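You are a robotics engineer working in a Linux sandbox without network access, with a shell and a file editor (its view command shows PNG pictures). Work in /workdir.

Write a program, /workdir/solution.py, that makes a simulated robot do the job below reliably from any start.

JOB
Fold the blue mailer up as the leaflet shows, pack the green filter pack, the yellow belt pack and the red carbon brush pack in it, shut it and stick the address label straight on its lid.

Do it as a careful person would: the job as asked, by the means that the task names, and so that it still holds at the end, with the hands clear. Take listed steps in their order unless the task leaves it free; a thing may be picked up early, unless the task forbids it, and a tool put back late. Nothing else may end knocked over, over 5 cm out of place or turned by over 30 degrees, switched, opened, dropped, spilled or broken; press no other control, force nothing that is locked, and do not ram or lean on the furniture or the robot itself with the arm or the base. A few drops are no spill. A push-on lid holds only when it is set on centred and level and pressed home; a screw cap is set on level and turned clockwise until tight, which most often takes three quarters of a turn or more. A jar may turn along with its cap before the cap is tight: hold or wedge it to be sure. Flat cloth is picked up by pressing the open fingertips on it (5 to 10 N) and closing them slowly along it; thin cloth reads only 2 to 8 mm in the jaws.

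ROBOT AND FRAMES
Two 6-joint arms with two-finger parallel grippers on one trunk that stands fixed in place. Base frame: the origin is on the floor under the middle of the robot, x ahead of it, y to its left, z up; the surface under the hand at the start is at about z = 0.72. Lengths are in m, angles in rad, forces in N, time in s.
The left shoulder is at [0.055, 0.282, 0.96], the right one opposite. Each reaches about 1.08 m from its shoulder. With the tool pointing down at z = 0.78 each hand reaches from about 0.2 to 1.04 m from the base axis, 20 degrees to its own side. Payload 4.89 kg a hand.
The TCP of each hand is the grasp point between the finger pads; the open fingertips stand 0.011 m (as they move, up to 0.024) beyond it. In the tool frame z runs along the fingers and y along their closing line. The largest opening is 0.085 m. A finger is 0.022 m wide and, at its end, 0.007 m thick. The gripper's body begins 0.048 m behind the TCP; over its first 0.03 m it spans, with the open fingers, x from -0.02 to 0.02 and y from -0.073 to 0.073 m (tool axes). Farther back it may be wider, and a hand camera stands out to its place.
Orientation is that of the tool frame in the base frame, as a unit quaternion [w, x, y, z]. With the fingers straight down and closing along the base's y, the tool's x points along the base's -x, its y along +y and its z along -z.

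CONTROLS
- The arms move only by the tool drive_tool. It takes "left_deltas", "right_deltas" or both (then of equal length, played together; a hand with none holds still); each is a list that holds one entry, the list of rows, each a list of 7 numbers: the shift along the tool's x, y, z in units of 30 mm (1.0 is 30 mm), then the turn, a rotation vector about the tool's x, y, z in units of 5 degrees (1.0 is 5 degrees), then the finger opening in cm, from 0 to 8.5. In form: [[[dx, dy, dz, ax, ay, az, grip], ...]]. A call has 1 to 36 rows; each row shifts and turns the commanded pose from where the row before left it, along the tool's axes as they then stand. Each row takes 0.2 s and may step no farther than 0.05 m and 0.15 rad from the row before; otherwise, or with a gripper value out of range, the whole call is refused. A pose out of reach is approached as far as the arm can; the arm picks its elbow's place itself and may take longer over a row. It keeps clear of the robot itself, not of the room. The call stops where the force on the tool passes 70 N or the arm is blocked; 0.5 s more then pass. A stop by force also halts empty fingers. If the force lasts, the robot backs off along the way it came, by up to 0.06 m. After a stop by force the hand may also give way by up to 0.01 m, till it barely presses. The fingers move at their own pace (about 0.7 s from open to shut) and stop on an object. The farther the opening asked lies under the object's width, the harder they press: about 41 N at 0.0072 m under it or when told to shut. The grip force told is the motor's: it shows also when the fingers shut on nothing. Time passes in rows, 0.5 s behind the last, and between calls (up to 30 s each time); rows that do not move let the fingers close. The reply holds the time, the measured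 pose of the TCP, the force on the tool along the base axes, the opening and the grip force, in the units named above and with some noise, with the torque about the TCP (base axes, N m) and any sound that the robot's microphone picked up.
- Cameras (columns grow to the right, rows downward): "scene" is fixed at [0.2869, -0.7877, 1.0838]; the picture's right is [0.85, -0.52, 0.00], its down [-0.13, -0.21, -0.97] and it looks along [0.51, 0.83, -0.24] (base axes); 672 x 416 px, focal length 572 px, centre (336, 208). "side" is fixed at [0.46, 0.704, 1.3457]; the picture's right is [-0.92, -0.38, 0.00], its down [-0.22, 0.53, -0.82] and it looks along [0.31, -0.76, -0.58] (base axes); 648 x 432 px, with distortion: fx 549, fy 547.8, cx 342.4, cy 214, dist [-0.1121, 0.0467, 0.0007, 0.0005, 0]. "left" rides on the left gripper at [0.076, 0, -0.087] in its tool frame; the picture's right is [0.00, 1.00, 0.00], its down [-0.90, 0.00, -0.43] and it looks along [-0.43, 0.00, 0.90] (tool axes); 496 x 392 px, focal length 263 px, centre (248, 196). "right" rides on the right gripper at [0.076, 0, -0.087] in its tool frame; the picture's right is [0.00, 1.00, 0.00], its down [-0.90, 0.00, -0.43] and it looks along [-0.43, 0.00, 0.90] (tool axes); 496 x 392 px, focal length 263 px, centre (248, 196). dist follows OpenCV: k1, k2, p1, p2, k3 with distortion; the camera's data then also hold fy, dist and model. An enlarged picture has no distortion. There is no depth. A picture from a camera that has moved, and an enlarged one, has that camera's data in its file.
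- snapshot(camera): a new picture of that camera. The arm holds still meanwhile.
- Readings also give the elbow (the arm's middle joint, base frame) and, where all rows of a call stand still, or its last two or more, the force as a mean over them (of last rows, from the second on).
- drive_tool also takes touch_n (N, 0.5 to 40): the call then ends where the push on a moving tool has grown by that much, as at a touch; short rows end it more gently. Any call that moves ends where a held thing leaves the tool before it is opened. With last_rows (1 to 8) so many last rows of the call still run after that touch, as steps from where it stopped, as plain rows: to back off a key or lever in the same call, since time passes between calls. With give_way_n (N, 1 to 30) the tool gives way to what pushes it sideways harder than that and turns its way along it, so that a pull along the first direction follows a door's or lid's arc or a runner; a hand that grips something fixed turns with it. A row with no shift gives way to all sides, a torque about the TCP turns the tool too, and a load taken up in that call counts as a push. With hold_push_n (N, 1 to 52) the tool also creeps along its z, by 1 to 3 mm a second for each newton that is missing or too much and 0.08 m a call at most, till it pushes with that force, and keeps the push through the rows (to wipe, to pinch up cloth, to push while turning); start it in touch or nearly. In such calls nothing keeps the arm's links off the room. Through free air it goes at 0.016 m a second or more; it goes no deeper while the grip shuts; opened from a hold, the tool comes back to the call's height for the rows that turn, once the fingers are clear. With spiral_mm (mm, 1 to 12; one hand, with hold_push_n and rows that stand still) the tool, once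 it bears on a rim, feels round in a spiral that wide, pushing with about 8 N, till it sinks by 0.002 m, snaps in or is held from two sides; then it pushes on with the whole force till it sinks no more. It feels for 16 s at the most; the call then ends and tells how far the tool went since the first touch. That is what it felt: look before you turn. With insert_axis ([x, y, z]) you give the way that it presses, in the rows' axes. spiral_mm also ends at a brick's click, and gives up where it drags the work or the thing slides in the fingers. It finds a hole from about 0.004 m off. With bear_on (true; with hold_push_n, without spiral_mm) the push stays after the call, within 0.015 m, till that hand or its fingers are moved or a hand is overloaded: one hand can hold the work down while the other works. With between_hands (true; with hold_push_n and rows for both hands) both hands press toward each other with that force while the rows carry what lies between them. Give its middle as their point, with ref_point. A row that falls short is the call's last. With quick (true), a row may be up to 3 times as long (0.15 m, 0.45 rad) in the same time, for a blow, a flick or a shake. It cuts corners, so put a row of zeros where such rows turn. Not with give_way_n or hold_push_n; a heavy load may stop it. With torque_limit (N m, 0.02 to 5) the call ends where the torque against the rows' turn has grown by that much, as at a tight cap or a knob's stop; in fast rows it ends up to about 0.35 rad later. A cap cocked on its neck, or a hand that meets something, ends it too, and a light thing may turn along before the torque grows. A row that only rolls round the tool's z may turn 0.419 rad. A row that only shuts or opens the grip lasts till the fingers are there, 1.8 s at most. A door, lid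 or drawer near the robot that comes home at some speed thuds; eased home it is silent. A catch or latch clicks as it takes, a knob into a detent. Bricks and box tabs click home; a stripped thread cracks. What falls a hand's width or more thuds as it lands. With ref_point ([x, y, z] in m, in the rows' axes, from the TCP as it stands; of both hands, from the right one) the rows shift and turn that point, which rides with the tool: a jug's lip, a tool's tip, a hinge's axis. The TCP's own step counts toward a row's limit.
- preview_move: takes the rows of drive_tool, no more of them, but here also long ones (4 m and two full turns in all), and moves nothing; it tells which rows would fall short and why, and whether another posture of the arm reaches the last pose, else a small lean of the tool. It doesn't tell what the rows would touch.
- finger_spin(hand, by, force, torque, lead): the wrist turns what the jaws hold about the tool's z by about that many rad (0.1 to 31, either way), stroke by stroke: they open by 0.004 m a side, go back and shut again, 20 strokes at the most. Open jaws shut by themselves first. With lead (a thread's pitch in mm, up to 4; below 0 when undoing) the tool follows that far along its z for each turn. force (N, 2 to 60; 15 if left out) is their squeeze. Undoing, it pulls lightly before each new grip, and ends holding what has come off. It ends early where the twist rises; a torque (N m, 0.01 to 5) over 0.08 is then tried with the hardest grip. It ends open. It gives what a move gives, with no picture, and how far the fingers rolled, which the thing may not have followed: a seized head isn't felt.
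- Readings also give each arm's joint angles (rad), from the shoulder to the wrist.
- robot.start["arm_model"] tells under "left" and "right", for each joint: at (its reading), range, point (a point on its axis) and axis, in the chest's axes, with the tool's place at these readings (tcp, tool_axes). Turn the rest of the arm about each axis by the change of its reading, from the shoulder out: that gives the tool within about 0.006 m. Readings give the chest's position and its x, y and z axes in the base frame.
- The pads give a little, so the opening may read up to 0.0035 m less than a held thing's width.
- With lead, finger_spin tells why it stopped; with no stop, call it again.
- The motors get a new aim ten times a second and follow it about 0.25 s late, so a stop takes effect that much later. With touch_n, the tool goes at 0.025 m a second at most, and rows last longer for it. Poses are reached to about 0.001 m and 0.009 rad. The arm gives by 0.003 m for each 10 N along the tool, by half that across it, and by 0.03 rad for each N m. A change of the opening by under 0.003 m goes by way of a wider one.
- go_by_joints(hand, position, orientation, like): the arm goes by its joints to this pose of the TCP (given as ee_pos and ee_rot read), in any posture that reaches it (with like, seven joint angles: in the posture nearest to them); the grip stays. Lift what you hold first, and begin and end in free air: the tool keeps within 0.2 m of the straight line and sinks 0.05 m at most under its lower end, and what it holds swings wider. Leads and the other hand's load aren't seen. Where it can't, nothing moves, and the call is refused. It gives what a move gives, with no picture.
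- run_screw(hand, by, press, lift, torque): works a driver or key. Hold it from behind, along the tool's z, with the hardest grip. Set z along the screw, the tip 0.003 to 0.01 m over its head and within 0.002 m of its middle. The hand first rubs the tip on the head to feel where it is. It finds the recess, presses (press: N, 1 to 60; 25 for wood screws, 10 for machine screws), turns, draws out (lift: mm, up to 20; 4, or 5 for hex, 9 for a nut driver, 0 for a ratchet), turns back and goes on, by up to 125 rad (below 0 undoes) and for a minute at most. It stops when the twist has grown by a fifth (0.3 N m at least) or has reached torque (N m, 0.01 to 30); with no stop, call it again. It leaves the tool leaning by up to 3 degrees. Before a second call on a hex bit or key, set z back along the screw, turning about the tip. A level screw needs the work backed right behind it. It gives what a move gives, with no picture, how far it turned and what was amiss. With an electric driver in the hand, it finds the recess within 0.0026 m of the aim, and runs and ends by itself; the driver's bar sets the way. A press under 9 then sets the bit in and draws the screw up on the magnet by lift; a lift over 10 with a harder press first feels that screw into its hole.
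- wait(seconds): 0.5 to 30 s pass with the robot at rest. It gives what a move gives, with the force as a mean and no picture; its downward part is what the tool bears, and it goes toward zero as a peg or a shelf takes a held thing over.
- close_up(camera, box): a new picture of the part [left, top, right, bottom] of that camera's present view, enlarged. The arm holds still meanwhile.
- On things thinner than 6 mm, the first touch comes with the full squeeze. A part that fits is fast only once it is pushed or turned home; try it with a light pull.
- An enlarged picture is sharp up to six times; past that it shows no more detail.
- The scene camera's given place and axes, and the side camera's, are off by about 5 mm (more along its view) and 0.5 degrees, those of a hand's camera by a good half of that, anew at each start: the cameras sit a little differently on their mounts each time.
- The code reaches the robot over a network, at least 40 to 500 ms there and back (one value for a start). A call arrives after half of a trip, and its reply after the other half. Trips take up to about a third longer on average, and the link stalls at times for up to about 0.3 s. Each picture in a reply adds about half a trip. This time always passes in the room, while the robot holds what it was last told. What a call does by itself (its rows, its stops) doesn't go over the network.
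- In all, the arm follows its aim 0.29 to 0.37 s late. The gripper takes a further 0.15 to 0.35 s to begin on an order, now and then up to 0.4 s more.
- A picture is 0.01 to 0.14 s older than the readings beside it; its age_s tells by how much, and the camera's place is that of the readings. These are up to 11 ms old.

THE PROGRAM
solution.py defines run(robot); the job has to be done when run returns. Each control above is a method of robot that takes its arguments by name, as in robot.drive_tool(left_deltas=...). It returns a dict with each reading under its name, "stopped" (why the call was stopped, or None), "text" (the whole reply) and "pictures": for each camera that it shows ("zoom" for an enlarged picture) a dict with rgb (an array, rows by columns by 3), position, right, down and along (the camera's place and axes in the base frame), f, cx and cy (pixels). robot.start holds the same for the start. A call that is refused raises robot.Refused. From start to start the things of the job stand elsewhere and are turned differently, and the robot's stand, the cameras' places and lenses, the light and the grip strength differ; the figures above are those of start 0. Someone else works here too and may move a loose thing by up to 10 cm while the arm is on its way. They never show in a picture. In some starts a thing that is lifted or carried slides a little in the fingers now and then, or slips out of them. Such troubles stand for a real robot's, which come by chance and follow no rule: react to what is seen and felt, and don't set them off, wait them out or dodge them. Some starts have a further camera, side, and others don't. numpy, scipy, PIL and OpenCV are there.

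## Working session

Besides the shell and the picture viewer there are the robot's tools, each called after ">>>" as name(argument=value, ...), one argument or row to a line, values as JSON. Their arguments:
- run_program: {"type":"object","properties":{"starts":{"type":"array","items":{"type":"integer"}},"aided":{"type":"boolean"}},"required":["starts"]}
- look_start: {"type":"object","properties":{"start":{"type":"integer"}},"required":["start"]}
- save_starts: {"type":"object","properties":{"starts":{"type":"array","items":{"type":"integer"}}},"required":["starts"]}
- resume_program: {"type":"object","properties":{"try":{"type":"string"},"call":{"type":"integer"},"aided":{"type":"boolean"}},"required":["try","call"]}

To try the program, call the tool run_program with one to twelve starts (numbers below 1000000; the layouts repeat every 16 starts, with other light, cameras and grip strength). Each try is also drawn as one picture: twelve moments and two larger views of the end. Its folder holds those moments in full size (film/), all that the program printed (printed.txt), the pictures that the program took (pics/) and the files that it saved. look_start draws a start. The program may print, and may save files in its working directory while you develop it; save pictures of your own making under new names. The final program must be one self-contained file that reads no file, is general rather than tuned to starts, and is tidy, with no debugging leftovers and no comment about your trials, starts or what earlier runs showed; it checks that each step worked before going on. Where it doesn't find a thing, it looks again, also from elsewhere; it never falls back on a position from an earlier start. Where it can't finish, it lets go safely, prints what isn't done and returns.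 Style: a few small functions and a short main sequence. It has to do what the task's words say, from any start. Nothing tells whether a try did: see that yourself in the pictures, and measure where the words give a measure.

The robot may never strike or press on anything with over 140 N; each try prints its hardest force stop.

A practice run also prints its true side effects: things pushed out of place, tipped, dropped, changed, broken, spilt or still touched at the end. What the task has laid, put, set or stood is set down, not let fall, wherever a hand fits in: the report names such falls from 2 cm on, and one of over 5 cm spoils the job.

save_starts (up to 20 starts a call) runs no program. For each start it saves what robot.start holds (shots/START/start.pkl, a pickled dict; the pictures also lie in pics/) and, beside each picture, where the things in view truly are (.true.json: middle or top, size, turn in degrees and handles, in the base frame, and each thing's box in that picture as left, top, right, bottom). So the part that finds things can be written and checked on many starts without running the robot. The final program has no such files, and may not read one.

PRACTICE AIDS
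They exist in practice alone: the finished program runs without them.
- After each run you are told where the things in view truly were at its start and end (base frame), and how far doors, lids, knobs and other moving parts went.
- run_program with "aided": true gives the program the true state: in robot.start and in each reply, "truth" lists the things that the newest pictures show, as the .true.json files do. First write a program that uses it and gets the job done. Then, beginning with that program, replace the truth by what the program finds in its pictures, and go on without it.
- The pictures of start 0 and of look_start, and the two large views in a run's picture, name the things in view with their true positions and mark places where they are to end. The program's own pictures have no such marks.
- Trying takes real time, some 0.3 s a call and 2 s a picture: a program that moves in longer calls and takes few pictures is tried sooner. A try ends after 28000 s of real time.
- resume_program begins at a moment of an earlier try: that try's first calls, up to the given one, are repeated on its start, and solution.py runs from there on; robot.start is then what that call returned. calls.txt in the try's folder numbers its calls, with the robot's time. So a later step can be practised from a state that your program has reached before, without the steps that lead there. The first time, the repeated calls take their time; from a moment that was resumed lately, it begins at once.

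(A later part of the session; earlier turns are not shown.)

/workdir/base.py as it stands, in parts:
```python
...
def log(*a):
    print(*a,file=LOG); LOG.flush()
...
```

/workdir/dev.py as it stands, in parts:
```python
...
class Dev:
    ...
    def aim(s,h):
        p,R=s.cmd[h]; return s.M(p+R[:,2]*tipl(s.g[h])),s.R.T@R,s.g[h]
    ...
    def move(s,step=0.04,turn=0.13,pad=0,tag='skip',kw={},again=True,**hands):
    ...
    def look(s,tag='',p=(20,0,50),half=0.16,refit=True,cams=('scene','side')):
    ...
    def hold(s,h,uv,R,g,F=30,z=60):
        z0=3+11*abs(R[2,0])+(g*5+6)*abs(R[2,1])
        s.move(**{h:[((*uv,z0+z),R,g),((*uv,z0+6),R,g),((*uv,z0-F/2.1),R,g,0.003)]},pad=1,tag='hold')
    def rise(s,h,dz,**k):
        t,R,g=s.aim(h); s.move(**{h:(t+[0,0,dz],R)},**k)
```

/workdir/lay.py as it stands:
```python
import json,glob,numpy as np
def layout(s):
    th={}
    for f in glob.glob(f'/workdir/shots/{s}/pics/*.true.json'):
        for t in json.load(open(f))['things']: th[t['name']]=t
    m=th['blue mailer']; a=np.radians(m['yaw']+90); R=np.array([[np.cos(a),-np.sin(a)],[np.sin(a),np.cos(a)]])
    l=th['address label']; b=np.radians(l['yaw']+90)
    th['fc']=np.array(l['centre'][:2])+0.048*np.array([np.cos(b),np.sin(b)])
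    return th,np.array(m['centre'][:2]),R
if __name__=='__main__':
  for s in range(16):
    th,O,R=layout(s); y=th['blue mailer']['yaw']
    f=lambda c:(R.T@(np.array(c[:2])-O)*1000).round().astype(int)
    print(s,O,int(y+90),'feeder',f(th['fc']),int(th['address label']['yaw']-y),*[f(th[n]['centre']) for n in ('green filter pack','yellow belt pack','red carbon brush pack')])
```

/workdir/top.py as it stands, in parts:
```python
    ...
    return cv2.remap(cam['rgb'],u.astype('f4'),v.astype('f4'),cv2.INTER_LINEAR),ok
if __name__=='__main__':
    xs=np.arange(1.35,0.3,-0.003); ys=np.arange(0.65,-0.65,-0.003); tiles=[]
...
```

View /tmp/m.png

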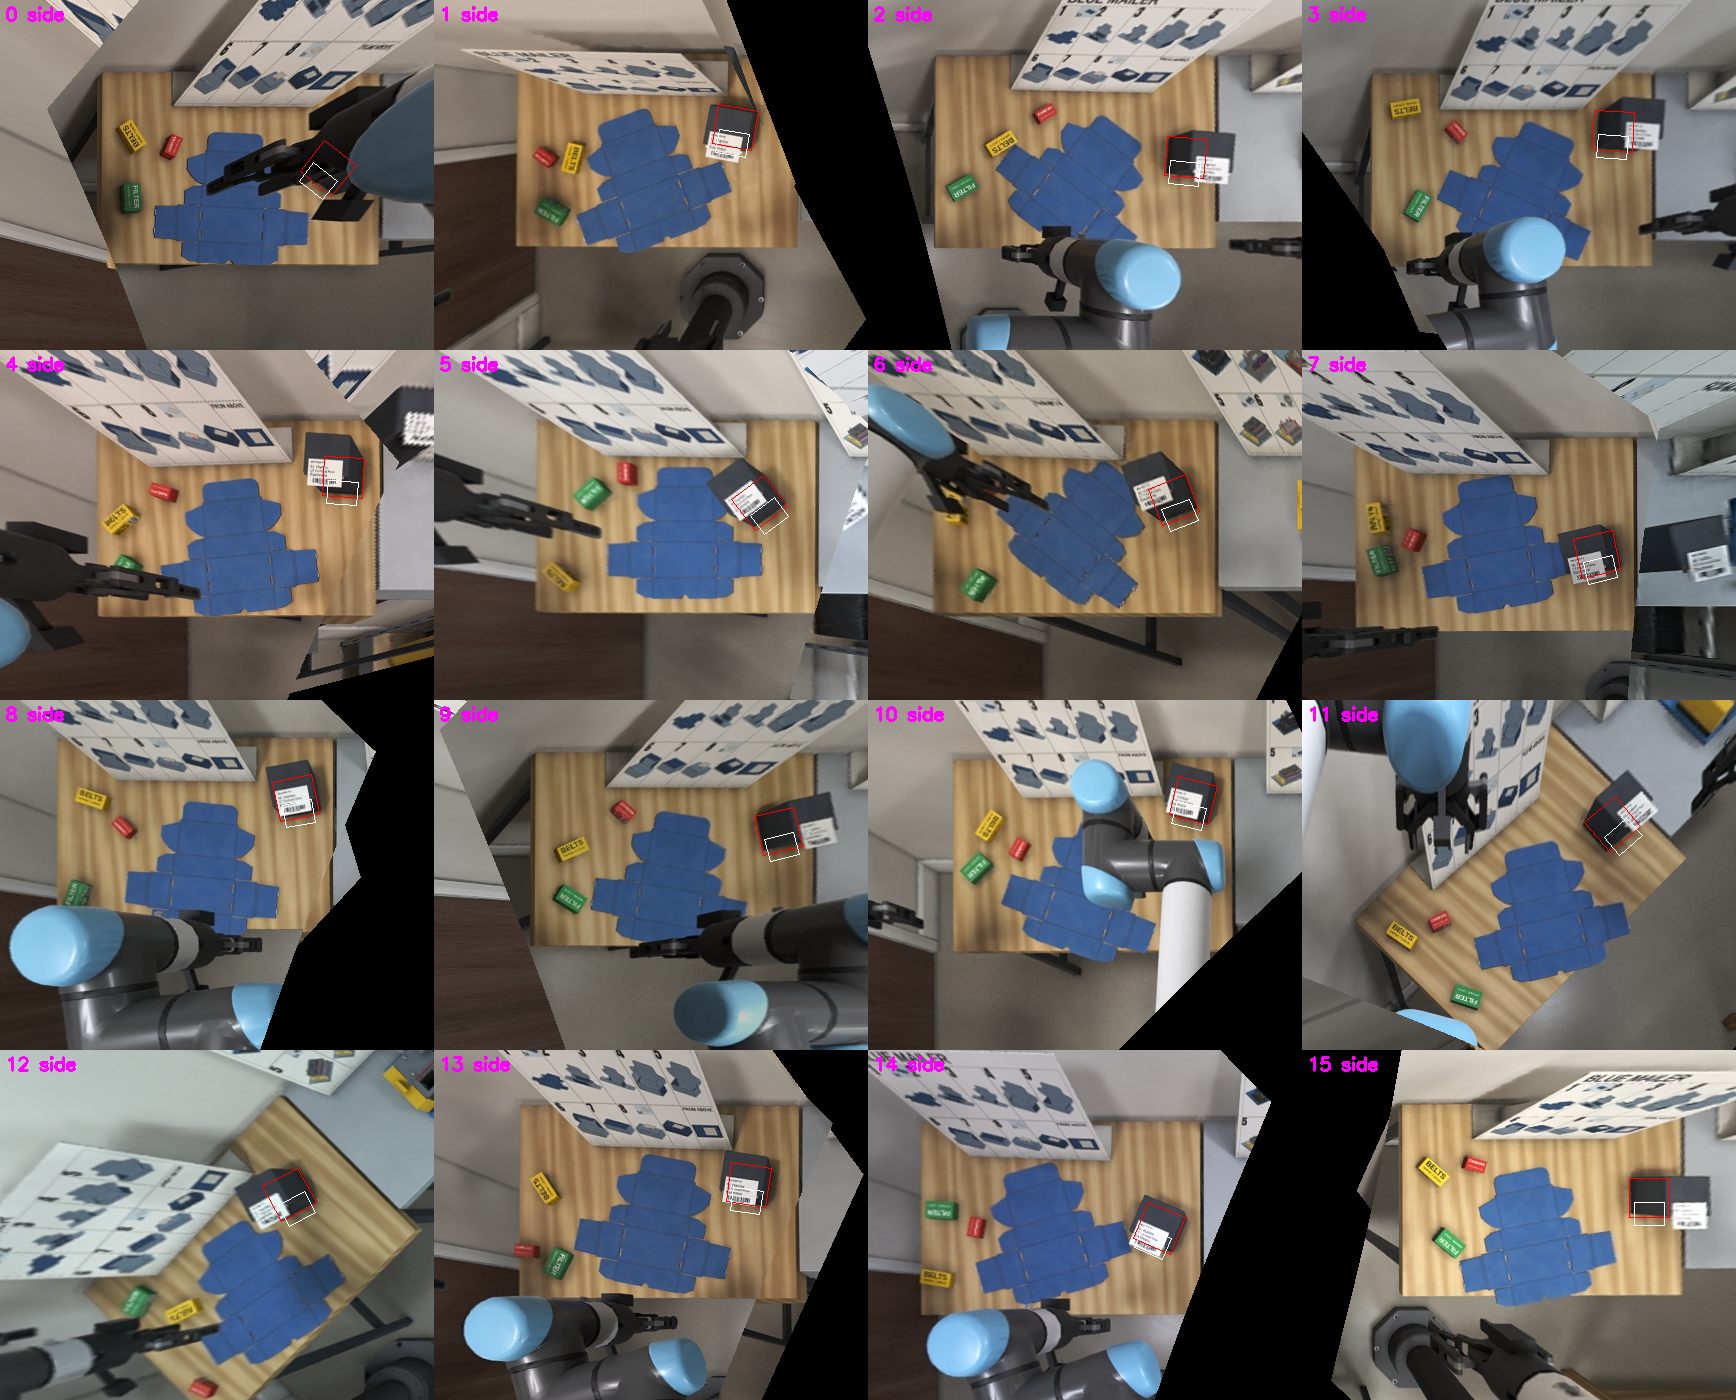

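```bash
cd /workdir
cat > geo.py <<'EOF'
import numpy as np, cv2
from scipy.spatial.transform import Rotation as Rot
np.set_printoptions(precision=1,suppress=True,linewidth=170)
def S(a): return np.sin(np.radians(a))
def C(a): return np.cos(np.radians(a))
def rx(d): return np.array([[1,0,0],[0,C(d),-S(d)],[0,S(d),C(d)]])
def ry(d): return np.array([[C(d),0,S(d)],[0,1,0],[-S(d),0,C(d)]])
def rz(d): return np.array([[C(d),-S(d),0],[S(d),C(d),0],[0,0,1]])
DOWN=np.diag([-1.,1.,-1.]); Z=np.array([0,0,1.])
def lean(lu,lv,roll=0): return rx(-lv)@ry(lu)@rz(roll)@DOWN
def span(a,b,st): return np.linspace(a,b,int(np.ceil(abs(b-a)/st))+1)
def rect(u0,u1,v0,v1): return [(u0,v0),(u1,v0),(u1,v1),(u0,v1)]
EAR=[(57.3,95.7),(57.3,141),(61,144.7),(99,144.7),(113.5,120),(114.7,95.7)]
WING=[(120,87.5),(126,105),(137,120),(163,142.5),(194.5,142.5),(214,87.5)]
TUCK=[(221.5,-83),(261,-83),(274,-78),(279,-65),(279,65),(274,78),(261,83),(221.5,83)]
PANELS={'base':(None,0,0,rect(-53.7,53.7,-98.5,98.5)),'front':('base',0,-53.7,rect(-116.7,-53.7,-95.7,95.7)),'back':('base',0,53.7,rect(53.7,117.5,-95.7,95.7)),
 'lid':('back',0,117.5,rect(117.5,221.5,-87.5,87.5)),'tuck':('lid',0,221.5,TUCK)}
for s,n in((1,'L'),(-1,'R')):
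    m=lambda P,su=1:[(su*u,s*v) for u,v in P]
    PANELS.update({n+'fe':('front',1,s*95.7,m(EAR,-1)),n+'be':('back',1,s*95.7,m(EAR)),n+'wing':('lid',1,s*87.5,m(WING)),
     n+'out':('base',1,s*98.5,m(rect(-55.3,55.3,98.5,162.2))),n+'top':(n+'out',1,s*162.2,m(rect(-51,51,162.2,168.8))),n+'in':(n+'top',1,s*168.8,m(rect(-48.3,48.3,168.8,230.5)))})
def frames(A):
    F={}
    for n,(par,ax,at,_) in PANELS.items():
        if par is None: F[n]=(np.eye(3),np.array([0,0,1.5])); continue
        a=A.get(n,0)*np.sign(at); R=ry(-a) if ax==0 else rx(a); p=np.eye(3)[ax]*at
        F[n]=(F[par][0]@R,F[par][0]@(p-R@p)+F[par][1])
    return F
def place(A,n,u,v,t=0):
    R,o=frames(A)[n]; return R@np.array([u,v,t],float)+o
def _samples(P,st=5):
    P=np.array(P,float); E=np.vstack([a+np.linspace(0,1,int(np.linalg.norm(b-a)/2.5)+1,endpoint=False)[:,None]*(b-a) for a,b in zip(P,np.roll(P,-1,0))])
    G=np.array([(u,v) for u in np.arange(P[:,0].min(),P[:,0].max(),st) for v in np.arange(P[:,1].min(),P[:,1].max(),st) if cv2.pointPolygonTest(P.astype('f4'),(u,v),False)>0])
    X=np.vstack([E,G]); return np.c_[X,np.zeros(len(X))]
SAMP={n:_samples(p[3]) for n,p in PANELS.items()}
def cloud(A,names=None):
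    F=frames(A); return {n:SAMP[n]@F[n][0].T+F[n][1] for n in (names or PANELS)}
def tipl(g): return np.interp(g,[0,20,40,60,85],[23.8,23.8,22.4,19,10.7])
def _box(x,y,h,x0,x1,y0,y1,h0,h1):
    d=np.stack([np.maximum(x0-x,x-x1),np.maximum(y0-y,y-y1),np.maximum(h0-h,h-h1)])
    return np.sqrt((np.maximum(d,0)**2).sum(0))+np.minimum(d.max(0),0)
def sdf(P,tip,R,g=0):
    """distances of points to (fingers, rest of the hand); g in mm"""
    Q=(P-tip)@R; x,y,h=Q[:,0],np.abs(Q[:,1]),-Q[:,2]; H=h+23.8-tipl(g); k=g/2
    fin=np.minimum(_box(x,y,h,-11,11,k,k+6.5,0,38),_box(x,y,h,-11,11,k,k+12,7,40))
    out=np.interp(h,[38,45,80,105,118],[12+k,33+.42*g,62+.13*g,55,38])
    link=_box(x,(y-out)*0.8,h,-19.5,19.5,-999,0,40,110); link=np.maximum(link,np.minimum(k-y,72-H)) if g>0 else link
    body=_box(0*x,np.hypot(x,y),H,-1,1,-99,38,112,215)*1.0; r=np.hypot(x,y)
    body=np.hypot(np.maximum(r-np.where(H>166,42,38),0),np.maximum(np.maximum(112-H,H-315),0))+np.minimum(np.maximum(r-38,112-H),0)*(H<315)
    rest=np.minimum.reduce([link,body,_box(x,y,H,62,100,-20,20,100,140),_box(x,y,H,30,80,-12,12,125,148),_box(x,y,H,-55,-31,-18,18,101,142)])
    return fin,rest
def hull(tip,R,g=0):
    k=g/2; dh=23.8-tipl(g)
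    P=[(x,s*y,h) for s in(1,-1) for x,y,h in[(a*11,k+6.5,0) for a in(1,-1)]+[(a*11,k+12,7) for a in(1,-1)]+[(a*19.5,33+.42*g,45) for a in(1,-1)]+[(a*19.5,62+.13*g,80) for a in(1,-1)]
       +[(100,20,100-dh),(100,20,140-dh),(62,20,100-dh),(-55,18,101-dh),(-55,18,142-dh)]]+[(42*C(a),42*S(a),h-dh) for a in range(0,360,30) for h in(112,215,310)]
    return tip+(np.array(P,float)*[1,1,-1])@R.T
def clear(A,tip,R,g=0,touch=(),extra=None,cl=None):
    """least clearance (mm), with what; fingers may touch the panels in `touch`"""
    best=(99,'')
    for n,P in (cl or cloud(A)).items():
        f,r=sdf(P,tip,R,g); best=min(best,(r.min()-1.5,n))
        if n not in touch: best=min(best,(f.min()-1.5,n+'/f'))
    return min(best,(hull(tip,R,g)[8 if g<0 else 0:,2][[4,5,6,7,8,9,10,11,12]+list(range(17,62))].min(),'table'))
CORNERS=np.array([(x,y*s,-z) for x in(-11,11) for s in(-1,1) for y,z in((6.5,0),(12,7))],float)
def poke(p,n,R,along=None):
    P=CORNERS@R.T; k=P@n; c=(np.exp(k)@P)/np.exp(k).sum()
    return p-n*k.max()-(0 if along is None else along*(c@along))
EOF
cat > t_ear.py <<'EOF'
from geo import *
import itertools,sys
su,sv=int(sys.argv[1]),int(sys.argv[2]); other=float(sys.argv[3]); s='L' if sv>0 else 'R'; n=s+('be' if su>0 else 'fe'); o=s+('fe' if su>0 else 'be')
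for al in(-20,10,40,70,100,130,160):
    A={'front':84,'back':88,n:al,o:other}; F=frames(A)[n]; cl=cloud(A,[k for k in PANELS if k[0] not in 'LR' or k[0]==s])
    nrm=F[0][:,2]; e=F[0][:,1]*sv; res=[]
    for lu,lv,ro in itertools.product(range(-40,21,10),range(0,61,15),(0,45,-45,90,-90)):
        R=lean(lu,sv*lv,ro); p=poke(place(A,n,su*(53.7+16),sv*(95.7+38),-1.5),nrm,R,e); p[2]=max(p[2],18)
        c=clear(A,p,R,0,(n,s+'out','base'),cl=cl); f=sdf(cl[n],p,R)[0].min()
        res.append((min(c[0],99),c[1],lu,lv,ro,f))
    res.sort(reverse=True); print(al,*[f'{r[0]:.0f}{r[1]}{r[2:5]}' for r in res[:6]],'| roll0:',*[f'{r[0]:.0f}{r[1]}{r[2:4]}' for r in res if r[4]==0][:4])
EOF
time python3 t_ear.py 1 -1 -13; python3 t_ear.py -1 -1 90
```

```text
-20 12Rbe(20, 45, 45) 10Rbe(20, 45, -45) 9table(10, 60, -45) 9table(20, 60, -45) 8Rbe(-30, 45, -45) 8Rbe(20, 60, -90) | roll0: 6Rbe(20, 30) 6Rbe(20, 45) 4table(0, 60) 4Rbe(10, 30)
10 16Rbe(20, 30, 90) 16Rbe(10, 60, -90) 15Rwing(20, 45, -90) 15table(20, 60, -90) 14table(10, 45, 90) 14Rbe(0, 60, -90) | roll0: 12Rbe(-30, 45) 9Rwing(-20, 45) 9Rwing(20, 45) 8Rwing(-30, 30)
40 18Rin(0, 60, -90) 18Rtop(10, 60, -90) 17Rbe(-10, 60, -90) 16Rwing(20, 45, -45) 16Rbe(0, 45, 90) 15table(20, 60, -90) | roll0: 13Rbe(-20, 45) 13Rbe(-30, 45) 9Rbe(-20, 30) 8Rbe(-30, 30)
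70 21Rbe(-10, 45, 45) 20Rbe(-10, 45, -90) 18Rbe(-20, 45, -45) 18Rwing(0, 60, -90) 17Rbe(-20, 45, 0) 17Rbe(-20, 45, -90) | roll0: 17Rbe(-20, 45) 15Rwing(-10, 45) 13Rin(-30, 45) 12Rwing(-10, 30)
100 19Rin(0, 60, -90) 18Rfe(-20, 45, 0) 18Rwing(-10, 45, 0) 16Rfe(-10, 60, -90) 16Rwing(-10, 45, 45) 16Rbe(-20, 30, 0) | roll0: 18Rfe(-20, 45) 18Rwing(-10, 45) 16Rbe(-20, 30) 14Rfe(-40, 30)
130 20front(-30, 30, 0) 17Rbe(-30, 15, 0) 16Rbe(-20, 30, 0) 13Rfe(-30, 45, 0) 13Rbe(-30, 0, 0) 12Rwing(0, 60, -90) | roll0: 20front(-30, 30) 17Rbe(-30, 15) 16Rbe(-20, 30) 13Rfe(-30, 45)
160 13back/f(-40, 0, 0) 13back/f(-30, 0, 0) 12front(-40, 15, 0) 11Rfe(-30, 15, 0) 9Rwing(-20, 15, 0) 9Rwing(-20, 0, 0) | roll0: 13back/f(-40, 0) 13back/f(-30, 0) 12front(-40, 15) 11Rfe(-30, 15)
-20 18Rfe(-40, 15, -45) 18Rfe(-40, 0, -45) 18Rfe(-40, 15, 45) 18Rfe(-40, 0, 0) 18front/f(-40, 0, -90) 18front/f(-40, 0, 90) | roll0: 18Rfe(-40, 0) 17Rfe(-40, 15) 15Rfe(-40, 30) 12Rfe(-30, 0)
10 19Rtop/f(-30, 45, -90) 19Rfe(-40, 15, 45) 19front/f(-40, 30, -45) 19table(-40, 30, 0) 19Rfe(-40, 15, -45) 18Rfe(-30, 30, 0) | roll0: 19table(-40, 30) 18Rfe(-30, 30) 18Rfe(-40, 15) 17Rfe(-20, 45)
40 21Rfe(-20, 45, -90) 21table(-30, 45, -90) 21table(-20, 45, 0) 20Rfe(-40, 30, 90) 20Rfe(-40, 30, -90) 20front/f(-20, 45, -45) | roll0: 21table(-20, 45) 20table(-40, 30) 18Rfe(-30, 30) 17Rfe(-10, 45)
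70 23Rfe(-30, 45, -90) 22front/f(-10, 45, -90) 22front/f(-20, 45, -90) 22Rfe(-10, 45, 45) 22Rfe(-10, 45, -45) 22Rfe(0, 45, 45) | roll0: 19table(-30, 45) 18Rfe(10, 45) 18front/f(0, 45) 17Rfe(20, 45)
100 13Rbe/f(-30, 45, -45) 13Rbe/f(-10, 45, 45) 12Rbe/f(0, 45, 45) 12Rbe/f(20, 60, -90) 12Rbe/f(-20, 45, 45) 12Rbe/f(0, 30, 45) | roll0: 11Rwing(20, 45) 5Rbe/f(10, 45) 3Rbe/f(-30, 45) 3Rin(10, 60)
130 11Rbe/f(0, 60, -90) 9Rwing(0, 45, 90) 9Rwing(0, 45, -90) 7front(0, 30, 90) 7front(0, 30, -90) 7Rfe(-10, 45, 0) | roll0: 7Rfe(-10, 45) 7Rbe(0, 30) 7Rbe(0, 45) 5Rin(0, 60)
160 9Rfe(10, 0, 90) 9Rfe(10, 0, -90) 8Rfe(10, 0, -45) 8Rbe(10, 45, 0) 8Rfe(10, 30, 0) 7Rfe(10, 0, 45) | roll0: 8Rbe(10, 45) 8Rfe(10, 30) 6Rfe(10, 15) 5Rfe(10, 0)
real	0m3.688s
user	0m3.736s
sys	0m0.055s
```

```bash
cd /workdir && cat >> geo.py <<'EOF'
def children(n):
    out=[n]
    for k,p in PANELS.items():
        if p[0] in out: out.append(k)
    return out
def dense(path,st=4):
    out=[]
    for (p,R,g),(q,Q,k) in zip(path,path[1:]):
        rv=Rot.from_matrix(R.T@Q).as_rotvec(); n=int(max(1,np.linalg.norm(np.array(q)-p)/st,np.linalg.norm(rv)/0.05))
        out+=[(np.array(p)+(np.array(q)-p)*t,R@Rot.from_rotvec(rv*t).as_matrix(),g+(k-g)*t) for t in np.linspace(0,1,n,endpoint=False)]
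    return out+[path[-1]]
def sim(path,A,hinges=(),touch=(),every=4,ignore=(),lim={},rest=None):
    """quasi-static: fingers push the first hinge that is under its limit"""
    A=dict(A); rep=[]; worst=(99,''); env=0
    for i,(p,R,g) in enumerate(dense(path)):
        dist=lambda:min(sdf(P,p,R,g)[0].min() for P in cloud(A,touch).values())-1.5
        if touch:
            k=0
            while dist()<0 and k<40:
                h=[x for x in hinges if A.get(x,0)<lim.get(x,180)]
                if not h: break
                A[h[0]]=A.get(h[0],0)+0.5; k+=1
            gap=dist()
        else: gap=0
        c=clear(A,p,R,g,(*touch,*ignore)); worst=min(worst,c); H=hull(p,R,g); low=H[H[:,2]<90]
        if len(low): env=max(env,np.abs(low[:,1]).max())
        if i%every==0: rep.append('/'.join(f'{A.get(h,0):.0f}' for h in hinges)+(f'~{gap:.0f}' if abs(gap)>1.2 else '')+f':{c[0]:.0f}{c[1] if c[0]<12 else ""}')
    print(*rep,'\n  => worst',f'{worst[0]:.1f}',worst[1],'end',{h:A.get(h,0) for h in hinges},f'envelope {env:.0f}'); return A
EOF
cat > paths.py <<'EOF'
from geo import *
I=np.interp
def front_pose(a,v=-65):
    R=lean(I(a,[90,135],[-45,-22]),np.sign(v)*12); up=-R[:,2]; n=np.array([S(a),0,C(a)]); e=np.array([-C(a),0,S(a)]); H=np.array([-53.7,v,1.5])-1.5*n
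    if a<45: return (H+63*e-18*up+11*R[:,0],R,0)
    return (poke(H+I(a,[45,135],[45,55])*e,n,R,e),R,0)
def back_pose(a,r=181,v=69):
    R=lean(I(a,[10,70],[-10,10]),45); n=np.array([-S(a),0,C(a)]); e=np.array([C(a),0,S(a)])
    p=poke(np.array([53.7,v,1.5])+r*e-1.5*n,n,R,e)
    return (p-n*I(a,[0,90],[16,0]),R,0)
def ear_pose(su,sv,a,W=88):
    w=np.array([su*C(W),0,S(W)]); m=np.array([-su*S(W),0,C(W)]); V=np.array([0,sv,0.]); e=V*C(a)+m*S(a); n=m*C(a)-V*S(a)
    R=lean(I(a,[0,60,110,160],[-30,-22,-22,-30]),sv*I(a,[90,160],[45,15])) if su>0 else lean(I(a,[0,100,160],[-30,-5,5]),sv*I(a,[0,60,100,160],[30,40,40,30]))
    p=poke(np.array([su*53.7,sv*95.7,1.5])+w*16+e*38-n*1.5,n,R,e); p[2]=17
    return (p-n*(I(a,[-20,40],[8,0]) if su>0 else 0),R,0)
if __name__=='__main__':
    print('front'); sim([front_pose(a) for a in span(-8,150,6)],{},['front'],['front'],every=3)
    for a in(100,130,150): print(' holder',a,clear({'front':a},np.array([27,45,5]),lean(10,0),80,('base',)))
    print('back'); sim([back_pose(a) for a in span(6,130,6)]+[back_pose(132,r,I(r,[58,140],[30,69])) for r in span(181,58,15)]+[back_pose(a,58,30) for a in(140,148)],{'front':88,'back':6},['back'],['tuck','lid','back'],every=6)
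    for a in(60,90,100): print(' holder',a,clear({'front':88,'back':a},np.array([-10,-20,5]),lean(-12,0),80,('base',)))
    for a in(100,110,120,130,140,150): print(' flap holder',a,clear({'front':88,'back':a},np.array([0,-215,3]),lean(0,0,90),65,('Rin',)))
    A={'front':90,'back':88,'Rfe':-13,'Rbe':-13}
    print('front ear'); sim([ear_pose(-1,-1,a,90) for a in span(-30,162,9)],A,['Rfe'],['Rfe'],every=2,ignore=('base','Rout'))
    A['Rfe']=94
    for W in(88,78):
        print('back ear',W); sim([ear_pose(1,-1,a,88) for a in span(-30,162,9)],{**A,'back':W},['Rbe'],['Rbe'],every=2,ignore=('base','Rout'))
EOF
python3 paths.py
```

```text
front
0~4:-33table 12:-14table 29:5table 46:18 62:15 80:16 97:16 115:16 132:16 150:17 
  => worst -33.0 table end {'front': 149.5} envelope 140
 holder 100 (np.float64(5.6830830730343616), 'Lout/f')
 holder 130 (np.float64(5.6830830730343616), 'Lout/f')
 holder 150 (np.float64(5.6830830730343616), 'Lout/f')
back
9:-5Lwing 16:2lid 24:2tuck 33:0tuck 42:0tuck 50:0tuck 58~1:-0tuck 66:2tuck 74:5tuck 82~1:6tuck 89~1:9tuck 98:11tuck 106:16 115:18 124:17 132:12 132~1:3Lwing/f 132:9Lwing/f 132:10Lwing 132~1:10Lwing 146:12Lwing 
  => worst -5.2 Lwing end {'back': 146.5} envelope 187
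 holder 60 (np.float64(11.53290587691287), 'front')
 holder 90 (np.float64(11.53290587691287), 'front')
 holder 100 (np.float64(8.877376490113377), 'lid')
 flap holder 100 (np.float64(19.367378670894976), 'Rwing')
 flap holder 110 (np.float64(16.0), 'Rwing')
 flap holder 120 (np.float64(16.0), 'Rwing')
 flap holder 130 (np.float64(17.289416449417683), 'Rwing')
 flap holder 140 (np.float64(31.081824882607712), 'Rwing')
 flap holder 150 (np.float64(33.73194573111169), 'Rtop/f')
front ear
-13~10:19 -13:13 4:18 22:19 39:19 57:19 75:16 84:19 88:17 99:15 116:10Rfe 133:3Rfe 150:-1Rfe 
  => worst -1.5 Rfe end {'Rfe': 160.5} envelope 231
back ear 88
-10:-14Rwing 4:-9Rbe 11:-4Rbe 11:7Rbe 24:12Rbe 40:13 57:15 74:17 91:16 104:4Rfe 108:-5Rfe/f 125:-9Rfe 141:-10Rfe 160:-7Rfe 
  => worst -14.3 Rwing end {'Rbe': 160.0} envelope 244
back ear 78
-0:-13Rbe 14:-9Rbe 20:-3Rbe 20~3:9Rbe 28:13 44:15 59:17 76:17 92:17 103:4Rfe 108:-5Rfe/f 123:-9Rfe 140:-10Rfe 157:-7Rfe 
  => worst -12.8 Rbe end {'Rbe': 157.0} envelope 244
```

```bash
cd /workdir && cat > t_ear.py <<'EOF'
from geo import *
import itertools,sys
su=int(sys.argv[1]); other=float(sys.argv[2]); rolls=eval(sys.argv[3]); sv=-1; s='R'; n=s+('be' if su>0 else 'fe'); o=s+('fe' if su>0 else 'be')
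G=list(itertools.product(range(-35,21,5),range(5,61,5),rolls,(28,34,40)))
AL=(-15,5,25,45,65,85,105,125,145,162); SC=[];INFO=[]
for al in AL:
    Ws=(80,92) if al<80 else (74,88)
    As=[{'front':90,'back':W,n:al,o:other} for W in Ws]; A={**As[0],'back':np.mean(Ws)}; F=frames(A)[n]
    names=['front','back','lid','tuck','Rwing',n,o,'Rout','Rin','Rtop']
    cls=[cloud(a,names) for a in As]; E=cloud(A,[n])[n]
    P={k:np.vstack([c[k] for c in cls]) for k in names}; P[n]=E
    P={k:v[v[:,1]<-10][::2] for k,v in P.items()}; allP=np.vstack(list(P.values())); lab=np.concatenate([[k]*len(v) for k,v in P.items()]); free=~np.isin(lab,[n,'Rout','Rin','Rtop'])
    nrm=F[0][:,2]; e=F[0][:,1]*sv; sc=[];info=[]
    for lu,lv,ro,r in G:
        R=lean(lu,sv*lv,ro); p=poke(place(A,n,su*(53.7+16),sv*(95.7+r),-1.5),nrm,R,e); p[2]=18
        p=p-nrm*25
        for k in range(6): p=p+nrm*(sdf(E,p,R)[0].min()-1.5)
        f,b=sdf(allP,p,R); d=np.where(free,np.minimum(f+(3 if al>140 else 0),b),b)-1.5; i=d.argmin(); c=min(d[i],hull(p,R)[[4,5,6,7,8,9,10,11,12]+list(range(17,62)),2].min())
        sc.append(c); info.append((lab[i],p))
    SC.append(np.array(sc)); INFO.append(info)
g=np.array(G,float); D=np.abs(g[:,None]-g[None]); ok=(D[...,0]<=15)&(D[...,1]<=15)&(D[...,2]<=30)&(D[...,3]<=6); pen=(D[...,0]**2+D[...,1]**2+D[...,2]**2/4+D[...,3]**2)*2e-5
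cost=lambda s:np.exp(-s/4)
V=cost(SC[0]); B=[]
for s_ in SC[1:]:
    M=np.where(ok,V[None]+pen,1e9); B.append(M.argmin(1)); V=M.min(1)+cost(s_)
i=V.argmin(); path=[i]
for b in B[::-1]: i=b[i]; path.append(i)
for k,i in enumerate(path[::-1]): print(AL[k],G[i],f'{SC[k][i]:.0f}',*INFO[k][i])
EOF
(python3 t_ear.py 1 94 "(0,)" > /tmp/a.txt; python3 t_ear.py 1 -13 "(0,)" >> /tmp/a.txt) & (python3 t_ear.py -1 -13 "(0,)" > /tmp/b.txt; python3 t_ear.py -1 94 "(0,)" >> /tmp/b.txt); wait; echo back; cat /tmp/a.txt; echo front; cat /tmp/b.txt
```

```text
back
-15 (10, 55, 0, 40) 8 Rbe [  77.5 -123.5   18. ]
5 (-5, 50, 0, 40) 15 Rwing [  66.1 -138.2   17.9]
25 (-15, 50, 0, 40) 15 Rin [  52.  -137.5   18. ]
45 (-20, 45, 0, 40) 14 Rwing [  40.  -131.1   18.1]
65 (-25, 45, 0, 40) 16 Rin [  31.4 -120.4   18. ]
85 (-20, 45, 0, 40) 17 back [  28.7 -107.1   18. ]
105 (-20, 50, 0, 34) 12 Rin [ 26.6 -93.6  18. ]
125 (-5, 50, 0, 28) 13 Rfe [ 23.1 -84.1  18. ]
145 (-5, 55, 0, 28) 9 Rin [ 29.7 -75.9  17.9]
162 (-10, 55, 0, 34) 8 back [ 33.9 -63.6  18. ]
-15 (10, 55, 0, 40) 8 Rbe [  77.5 -123.5   18. ]
5 (-5, 50, 0, 40) 15 Rwing [  66.1 -138.2   17.9]
25 (-15, 50, 0, 40) 15 Rin [  52.  -137.5   18. ]
45 (-20, 45, 0, 40) 14 Rwing [  40.  -131.1   18.1]
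65 (-25, 45, 0, 40) 16 Rin [  31.4 -120.4   18. ]
85 (-20, 45, 0, 40) 17 back [  28.7 -107.1   18. ]
105 (-15, 45, 0, 40) 21 Rtop [ 12.7 -90.6  18. ]
125 (-25, 35, 0, 40) 20 front [ 14.7 -77.3  18. ]
145 (-30, 25, 0, 40) 20 Rfe [ 25.3 -67.   17.9]
162 (-35, 25, 0, 40) 12 back [ 35.2 -60.7  18. ]
front
-15 (-35, 20, 0, 40) 17 Rfe [ -74.1 -125.3   18. ]
5 (-35, 30, 0, 40) 21 Rfe [ -60.4 -135.1   18. ]
25 (-30, 35, 0, 40) 22 Rfe [ -46.4 -134.2   18. ]
45 (-20, 40, 0, 40) 21 Rfe [ -35.1 -126.2   18. ]
65 (-10, 45, 0, 40) 19 front [ -28.3 -116.3   18. ]
85 (-5, 45, 0, 40) 22 Rfe [ -16.8 -105.1   18. ]
105 (0, 50, 0, 34) 20 Rin [ -9.5 -92.5  18. ]
125 (5, 50, 0, 28) 17 Rwing [-19.3 -83.6  18. ]
145 (10, 50, 0, 28) 12 Rwing [-26.8 -75.4  18. ]
162 (10, 55, 0, 34) 7 Rtop [-31.1 -65.1  18. ]
-15 (-35, 20, 0, 40) 17 Rfe [ -74.1 -125.3   18. ]
5 (-35, 30, 0, 40) 21 Rfe [ -60.4 -135.1   18. ]
25 (-25, 40, 0, 40) 21 Rfe [ -46.6 -133.8   18. ]
45 (-15, 45, 0, 40) 21 Rfe [ -35.7 -126.3   18. ]
65 (0, 45, 0, 40) 21 Rfe [ -29.1 -118.3   18. ]
85 (15, 50, 0, 34) 13 front [ -30.8 -105.7   18. ]
105 (20, 50, 0, 28) 12 Rin [-27.6 -94.5  18. ]
125 (5, 50, 0, 28) 11 Rbe [-19.3 -83.6  18. ]
145 (5, 50, 0, 28) 10 Rfe [-25.9 -76.4  18. ]
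162 (10, 55, 0, 34) 7 Rtop [-31.1 -65.1  18. ]
```

```bash
cd /workdir && cat > paths.py <<'EOF'
from geo import *
I=np.interp; V=lambda *a:np.array(a,float)
def front_pose(a,v=-65):
    R=lean(I(a,[90,135],[-45,-22]),np.sign(v)*12); up=-R[:,2]; n=V(S(a),0,C(a)); e=V(-C(a),0,S(a)); H=V(-53.7,v,1.5)-1.5*n
    if a<45: return (H+63*e-18*up+11*R[:,0],R,0)
    return (poke(H+I(a,[45,135],[45,55])*e,n,R,e),R,0)
def back_pose(a,r=181,v=71):
    R=lean(I(a,[10,70],[-5,10]),I(a,[100,130],[50,45])); n=V(-S(a),0,C(a)); e=V(C(a),0,S(a))
    p=poke(V(53.7,v,1.5)+r*e-1.5*n,n,R,e)
    return (p-n*I(a,[0,90],[16,0]),R,0)
def ear_pose(su,sv,a):
    m=V(-su,0,0); Y=V(0,sv,0); e=Y*C(a)+m*S(a); n=m*C(a)-Y*S(a)
    if su>0:
        A=[-15,5,25,45,105,125,145,162]; R=lean(I(a,A,[10,-3,-13,-20,-20,-25,-30,-33]),sv*I(a,A,[54,50,50,45,45,35,26,24])); r,z=I(a,[-15,25],[36,39]),19
    else: R=lean(I(a,[0,90],[-10,0]),sv*8); r,z=32,36
    p=poke(V(su*53.7,sv*95.7,z)+e*r-n*1.5,n,R,e); p[2]=z
    return (p,R,0)
def side_pose(sv,a):
    R=lean(I(a,[20,75],[-45,-8]),sv*I(a,[15,50,100],[0,15,5]))
    r=I(a,[20,60,100],[112,116,110]); off=I(a,[20,100],[10,8])
    return (V(I(a,[50,95],[-37,-8]),sv*(98.5+r*C(a)+off*S(a)),1.5+r*S(a)-off*C(a)),R,0)
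def roll_pose(sv,b):
    R=lean(-8,sv*I(b,[110,150],[5,0])); g=I(b,[110,165],[0,50])
    return (V(-6,sv*(93+47*C(b)+2*S(b)),65.2+47*S(b)-2*C(b))+sv*R[:,1]*(g/2+6.5),R,g)
def straddle(sv,g,z=32): return (V(-6,sv*(101.5-g/2),z),lean(-8,0),g)
def pinch_pose(sv,z=33,v=50): return (V(-53.7,sv*v,z),lean(0,sv*15,-sv*90),0)
if __name__=='__main__':
    print('back'); sim([back_pose(a) for a in span(12,130,6)]+[back_pose(132,r,I(r,[58,165],[30,71])) for r in span(181,58,15)]+[back_pose(a,58,30) for a in(140,148)],{'front':88,'back':6},['back'],['tuck','lid','back'],every=6); print(back_pose(12)[0])
    A={'front':90,'back':88,'Rfe':-13,'Rbe':-13}
    for W in(92,78):
        print('back ear',W); sim([ear_pose(1,-1,a) for a in span(-30,162,9)],{**A,'back':W},['Rbe'],['Rbe'],every=2,ignore=('base','Rout'))
    A['Rbe']=94
    print('front ear'); sim([ear_pose(-1,-1,a) for a in span(-30,162,9)],A,['Rfe'],['Rfe'],every=2,ignore=('base','Rout'))
    A['Rfe']=94; A['Rout']=15
    print('side'); sim([side_pose(-1,a) for a in span(12,100,5)]+[roll_pose(-1,b) for b in span(110,180,5)]+[straddle(-1,50)],A,['Rout','Rtop','Rin'],['Rin','Rtop','Rout'],lim={'Rout':90,'Rtop':90},every=3); print(side_pose(-1,12)[0])
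EOF
python3 paths.py
```

```text
back
12:9lid 21:9tuck 30:8tuck 38:8tuck 48:8tuck 56:9tuck 64:9tuck 73~1:9Lwing/f 80:8Lwing/f 88:12Lwing/f 96~1:15 105:18 114:17 122:16 132:15 132:5Lwing/f 132~1:10Lwing 132:10Lwing 132~1:10Lwing 142:11Lwing 
  => worst 3.0 Lwing end {'back': 146.5} envelope 185
[244.8  71.   10.8]
back ear 92
-13~11:6Rbe -12:5Rbe -4:7Rwing 4:10Rwing 20:14 38:12Rwing 56:16 74:18 90:16 104:19 109:22 126:18 142:17 161:11back/f 
  => worst 3.1 Rbe end {'Rbe': 161.0} envelope 249
back ear 78
-13~3:-2Rwing -3:2Rwing 7:5Rwing 14:10Rwing 30:16 46:18 59:18 76:20 90:20 103:19 108:22 122:18 138:17 152:16 
  => worst -2.1 Rwing end {'Rbe': 152.0} envelope 249
front ear
-13~10:17 -13:12 0:17 14:18 28:18 46:17 63:14 83:11front/f 89:15 100:5Rbe/f 116:7Rbe/f 134:13 152:10front 
  => worst 5.1 Rbe/f end {'Rfe': 161.0} envelope 175
side
24/0/0:3Rin 30/0/0:2Rin 38/0/0:1Rin 46/0/0:1Rin 50/0/0:6Rin 55/0/0:11Rin 61/0/0:13 68/0/0:14 74/0/0:15 81/0/0:16 88/0/0:17 90/10/0:18 90/24/0:21 90/36/0:23 90/48/0:25 90/62/0:24 90/76/0:22 90/90/1:12 90/90/20:7Rfe/f 90/90/34:7Rfe/f 
  => worst 0.6 Rin end {'Rout': 90.0, 'Rtop': 90.0, 'Rin': 41.5} envelope 272
[ -37.  -210.1   15. ]
```

```bash
cd /workdir && cat > steps.py <<'EOF'
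from paths import front_pose,back_pose,ear_pose,side_pose,roll_pose,straddle,pinch_pose,V,I,span,Z
HAND={1:'left',-1:'right'}; SC=dict(refit=False,cams=('scene',))
def cm(w): return (w[0],w[1],w[2]/10,*w[3:])
def go(d,h,ws,**k): d.move(**{h:[cm(w) for w in ws]},**k)
def off(w,*x,g=None): return (w[0]+V(*x),w[1],w[2] if g is None else g)
def turned(w,c,M,dz=0): return (V(*c)+M@(w[0]-V(*c))+Z*dz,M@w[1],w[2])
def now(d,h): t,R,g=d.aim(h); return (t,R,g*10)
def drag(d,du):
    R=lean(0,0); d.hold('left',(10,20),R,8,F=9)
    d.move(left=((10+du,20,3-4.3),R),step=0.008,pad=1); d.rise('left',30)
def overpress(d,h,U,nrm,a,torque,r):
    rep=[]
    for k in range(5):
        F=-d.F(h)@nrm; rep.append(f'{a:.0f}:{F:.1f}')
        if F*r/1000>torque*0.92: break
        b=a+np.clip((torque*1000/r-F)/0.8,2,12); go(d,h,[U(x) for x in span(a,b,2)],pad=3); a=b
    go(d,h,[U(a)],pad=8); log('   press',*rep,np.round(d.F(h),1)); return a
def front(d):
    d.hold('left',(27,45),lean(10,0),8,F=25,z=25)
    w=front_pose(-5); go(d,'right',[off(w,-35,0,120),off(w,-35,0,0),w]+[front_pose(a) for a in span(-5,140,6)],pad=2,tag='front')
    a=overpress(d,'right',front_pose,V(S(146),0,C(146)),140,0.75,55); d.look(p=(-20,0,30),half=0.11,**SC)
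    go(d,'right',[front_pose(x) for x in span(a,75,10)]+[off(front_pose(75),-25,0,50)]); d.rise('left',130)
def pinch(d,sv):
    w=pinch_pose(sv); go(d,HAND[sv],[off(w,0,sv*15,60,g=45),off(w,0,0,0,g=45),off(w,0,0,0,g=20),off(w,0,0,0,g=20),off(w,0,0,0,g=10),w,w],pad=3,tag='pinch'); return w
def unpinch(d,sv):
    w=pinch_pose(sv); go(d,HAND[sv],[off(w,0,0,0,g=35)]*4+[off(w,0,sv*18,70,g=35)])
def back(d):
    w=back_pose(14); go(d,'left',[(V(100,150,130),w[1],0),off(w,0,70,70)])
    p=pinch(d,-1); T=lambda a:turned(p,(-53.7,0,1.5),ry(-a),I(a,[0,20],[0,1.5]))
    go(d,'right',[T(a) for a in span(0,36,4)],pad=2,tag='tilt'); d.look(p=(80,0,40),half=0.2,**SC)
    go(d,'left',[off(w,0,45,0),(*w,0.01)],pad=1)
    go(d,'right',[T(a) for a in span(36,0,4)]); unpinch(d,-1); d.look(p=(80,0,40),half=0.2,**SC)
    d.hold('right',(-8,-20),lean(-13,0),8,F=25,z=85)
    go(d,'left',[back_pose(a) for a in span(14,98,6)],pad=6,tag='arc')
    go(d,'left',[back_pose(a) for a in span(98,36,10)]); d.look(p=(60,0,70),half=0.2,**SC)
    d.rise('right',100); d.move(right=((0,-215,100),lean(0,0,90),6.5)); d.hold('right',(0,-215),lean(0,0,90),6.5,F=25,z=25)
    U=lambda a:back_pose(a,58,30)
    go(d,'left',[back_pose(a) for a in span(36,130,6)]+[back_pose(132,r,I(r,[58,165],[30,71])) for r in span(181,58,18)]+[U(140)],pad=2,tag='over')
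    a=overpress(d,'left',U,V(-S(146),0,C(146)),140,0.75,58); d.look(p=(20,0,50),half=0.14,**SC)
    w=back_pose(76,42,75); go(d,'left',[U(x) for x in span(a,128,8)]+[back_pose(x,42,75) for x in span(128,76,9)]+[off(w,15,100,50)])
    d.rise('right',110); d.look(p=(0,0,60),half=0.2)
def ears(d,sv):
    h=HAND[sv]; E=lambda a:ear_pose(1,sv,a); L=dict(p=(0,sv*80,45),half=0.1,**SC)
    go(d,h,[off(E(-28),0,sv*60,50),off(E(-28),0,sv*30,5)]+[E(a) for a in span(-28,162,9)],pad=8,tag='back ear')
    go(d,h,[E(a) for a in span(162,70,14)]+[off(E(70),-25,sv*40,60)]); d.look(**L)
    E=lambda a:ear_pose(-1,sv,a)
    go(d,h,[off(E(-35),0,0,50)]+[E(a) for a in span(-35,162,10)],pad=8,tag='front ear')
    go(d,h,[E(a) for a in span(162,75,14)]+[off(E(75),0,0,60)]); d.look(**L)
def nudge(d,sv):
    R=lean(0,sv*10); go(d,HAND[sv],[(V(0,sv*190,240),R,0),(V(150,sv*170,260),R,0),(V(150,sv*60,260),R,0),(V(150,sv*60,200),R,0),(V(48,sv*60,208),R,0,0.012),(V(48,sv*60,208),R,0),(V(85,sv*60,208),R,0,0.012),(V(85,sv*60,260),R,0),(V(0,sv*190,260),R,0)])
    d.look(p=(0,sv*60,60),half=0.13,**SC)
def side(d,sv):
    h=HAND[sv]; o=HAND[-sv]; p=pinch_pose(-sv); T=lambda a:turned(p,(0,-sv*98.5,0),rx(sv*a)); w=side_pose(sv,12); L=dict(p=(0,sv*110,50),half=0.12,**SC)
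    go(d,h,[off(w,-55,0,80)]); go(d,o,[T(a) for a in span(0,9.5,2)],pad=2,tag='tilt')
    go(d,h,[off(w,-45,0,0),(*w,0.01)],pad=1); d.look(**L)
    go(d,o,[T(a) for a in span(9.5,0,2)],tag='level')
    go(d,h,[side_pose(sv,a) for a in span(12,100,5)]+[roll_pose(sv,b) for b in span(110,180,5)],pad=2,tag='roll'); d.look(**L)
def lock(d,sv):
    h=HAND[sv]; L=dict(p=(0,sv*90,45),half=0.08,**SC)
    go(d,h,[(*straddle(sv,50),0.006)],pad=2,tag='down'); d.look(**L)
    for gs in ((45,40,35,30,25),(21,17,13),(8,)):
        go(d,h,[straddle(sv,g) for g in gs for _ in (0,1)],pad=3,tag=f'pinch {gs[-1]}'); d.look(**L)
EOF
sed -i 's/r=I(a,\[20,60,100\],\[112,116,110\]); off/r=I(a,[15,40,65,100],[112,120,118,110]); off/; s/I(a,\[50,95\],\[-37,-8\])/I(a,[50,95],[-39,-8])/' paths.py
cat > solution.py <<'EOF'
import sys; sys.path.insert(0,'/workdir')
exec(open('/workdir/dev.py').read()); exec(open('/workdir/steps.py').read())
def run(robot):
    d=Dev(robot)
    drag(d,-45); d.look(); front(d); d.look(); back(d)
EOF
```

```text
(no output)
```

>>> run_program(
  starts=[0],
  aided=true,
)

```text
start 0: the program ran to its end; ended at 111 s after 49 calls; force stops 0; side effects: none; picture: runs/029_start0/film.png
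truly, at the start (base frame, m): blue mailer middle [0.676, -0.041, 0.721], turned -92.0 degrees; green filter pack middle [0.752, 0.267, 0.729], turned -176.0 degrees; blue mailer inside top [0.68, -0.041, 0.723], turned -92.0 degrees; yellow belt pack middle [0.934, 0.267, 0.728], turned 32.0 degrees; red carbon brush pack middle [0.905, 0.148, 0.729], turned -23.0 degrees; address label middle [0.806, -0.305, 0.795], turned -128.0 degrees; blue mailer left inner wall middle [0.684, 0.158, 0.721], turned to 0.0 degrees (shut 90.0, open 0.0); blue mailer left wall top middle [0.683, 0.124, 0.721], turned to 0.0 degrees (shut 90.0, open 0.0); blue mailer left outer wall middle [0.682, 0.089, 0.721], turned to -0.0 degrees (shut 90.0, open 0.0); blue mailer left front ear middle [0.597, 0.081, 0.721], turned to -0.0 degrees (shut 90.0, open 0.0); blue mailer right inner wall middle [0.667, -0.239, 0.721], turned to 0.0 degrees (shut 90.0, open 0.0); blue mailer right wall top middle [0.669, -0.205, 0.721], turned to 0.0 degrees (shut 90.0, open 0.0); blue mailer left back ear middle [0.765, 0.074, 0.721], turned to 0.0 degrees (shut 90.0, open 0.0); label feeder middle [0.844, -0.335, 0.757], turned -128.0 degrees; blue mailer right outer wall middle [0.67, -0.17, 0.721], turned to -0.0 degrees (shut 90.0, open 0.0); blue mailer right front ear middle [0.587, -0.155, 0.721], turned to -0.0 degrees (shut 90.0, open 0.0)
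truly, at the end (base frame, m): blue mailer middle [0.661, -0.047, 0.722], turned -83.0 degrees; green filter pack middle [0.752, 0.267, 0.729], turned -176.0 degrees; blue mailer inside top [0.665, -0.046, 0.723], turned -83.0 degrees; yellow belt pack middle [0.934, 0.267, 0.728], turned 32.0 degrees; red carbon brush pack middle [0.905, 0.148, 0.729], turned -23.0 degrees; address label middle [0.806, -0.305, 0.795], turned -128.0 degrees; blue mailer right inner wall middle [0.687, -0.244, 0.722], turned to 0.1 degrees (shut 90.0, open 0.0); blue mailer left back ear middle [0.729, 0.081, 0.722], turned to 0.1 degrees (shut 90.0, open 0.0); blue mailer right wall top middle [0.682, -0.21, 0.722], turned to -0.1 degrees (shut 90.0, open 0.0); blue mailer left inner wall middle [0.635, 0.15, 0.722], turned to -0.0 degrees (shut 90.0, open 0.0); blue mailer left wall top middle [0.64, 0.117, 0.722], turned to -0.0 degrees (shut 90.0, open 0.0); blue mailer left lid wing middle [0.814, 0.084, 0.722], turned to 0.1 degrees (shut 90.0, open 0.0); blue mailer right front ear middle [0.615, -0.171, 0.752], turned to -20.0 degrees (shut 90.0, open 0.0); blue mailer right outer wall middle [0.678, -0.176, 0.722], turned to -0.0 degrees (shut 90.0, open 0.0); blue mailer left outer wall middle [0.644, 0.082, 0.722], turned to 0.0 degrees (shut 90.0, open 0.0); blue mailer right back ear middle [0.759, -0.154, 0.722], turned to 0.5 degrees (shut 90.0, open 0.0)
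truly, parts that move: blue mailer left inner wall turns from 90 (shut) to 0 (open) degrees: 0 at the start, 0 to 0 on the way, -0 at the end; blue mailer left wall top turns from 90 (shut) to 0 (open) degrees: 0 at the start, 0 to 0 on the way, -0 at the end; blue mailer left outer wall turns from 90 (shut) to 0 (open) degrees: -0 at the start, -0 to 0.9 on the way, 0 at the end; blue mailer left front ear turns from 90 (shut) to 0 (open) degrees: -0 at the start, -54.2 to 0.2 on the way, -20.8 at the end; blue mailer right inner wall turns from 90 (shut) to 0 (open) degrees: 0 at the start, -0.1 to 0.1 on the way, 0.1 at the end; blue mailer right wall top turns from 90 (shut) to 0 (open) degrees: 0 at the start, -0.2 to 0 on the way, -0.1 at the end; blue mailer left back ear turns from 90 (shut) to 0 (open) degrees: 0 at the start, 0 to 0.1 on the way, 0.1 at the end; blue mailer right outer wall turns from 90 (shut) to 0 (open) degrees: -0 at the start, -0 to 0.8 on the way, -0 at the end
```

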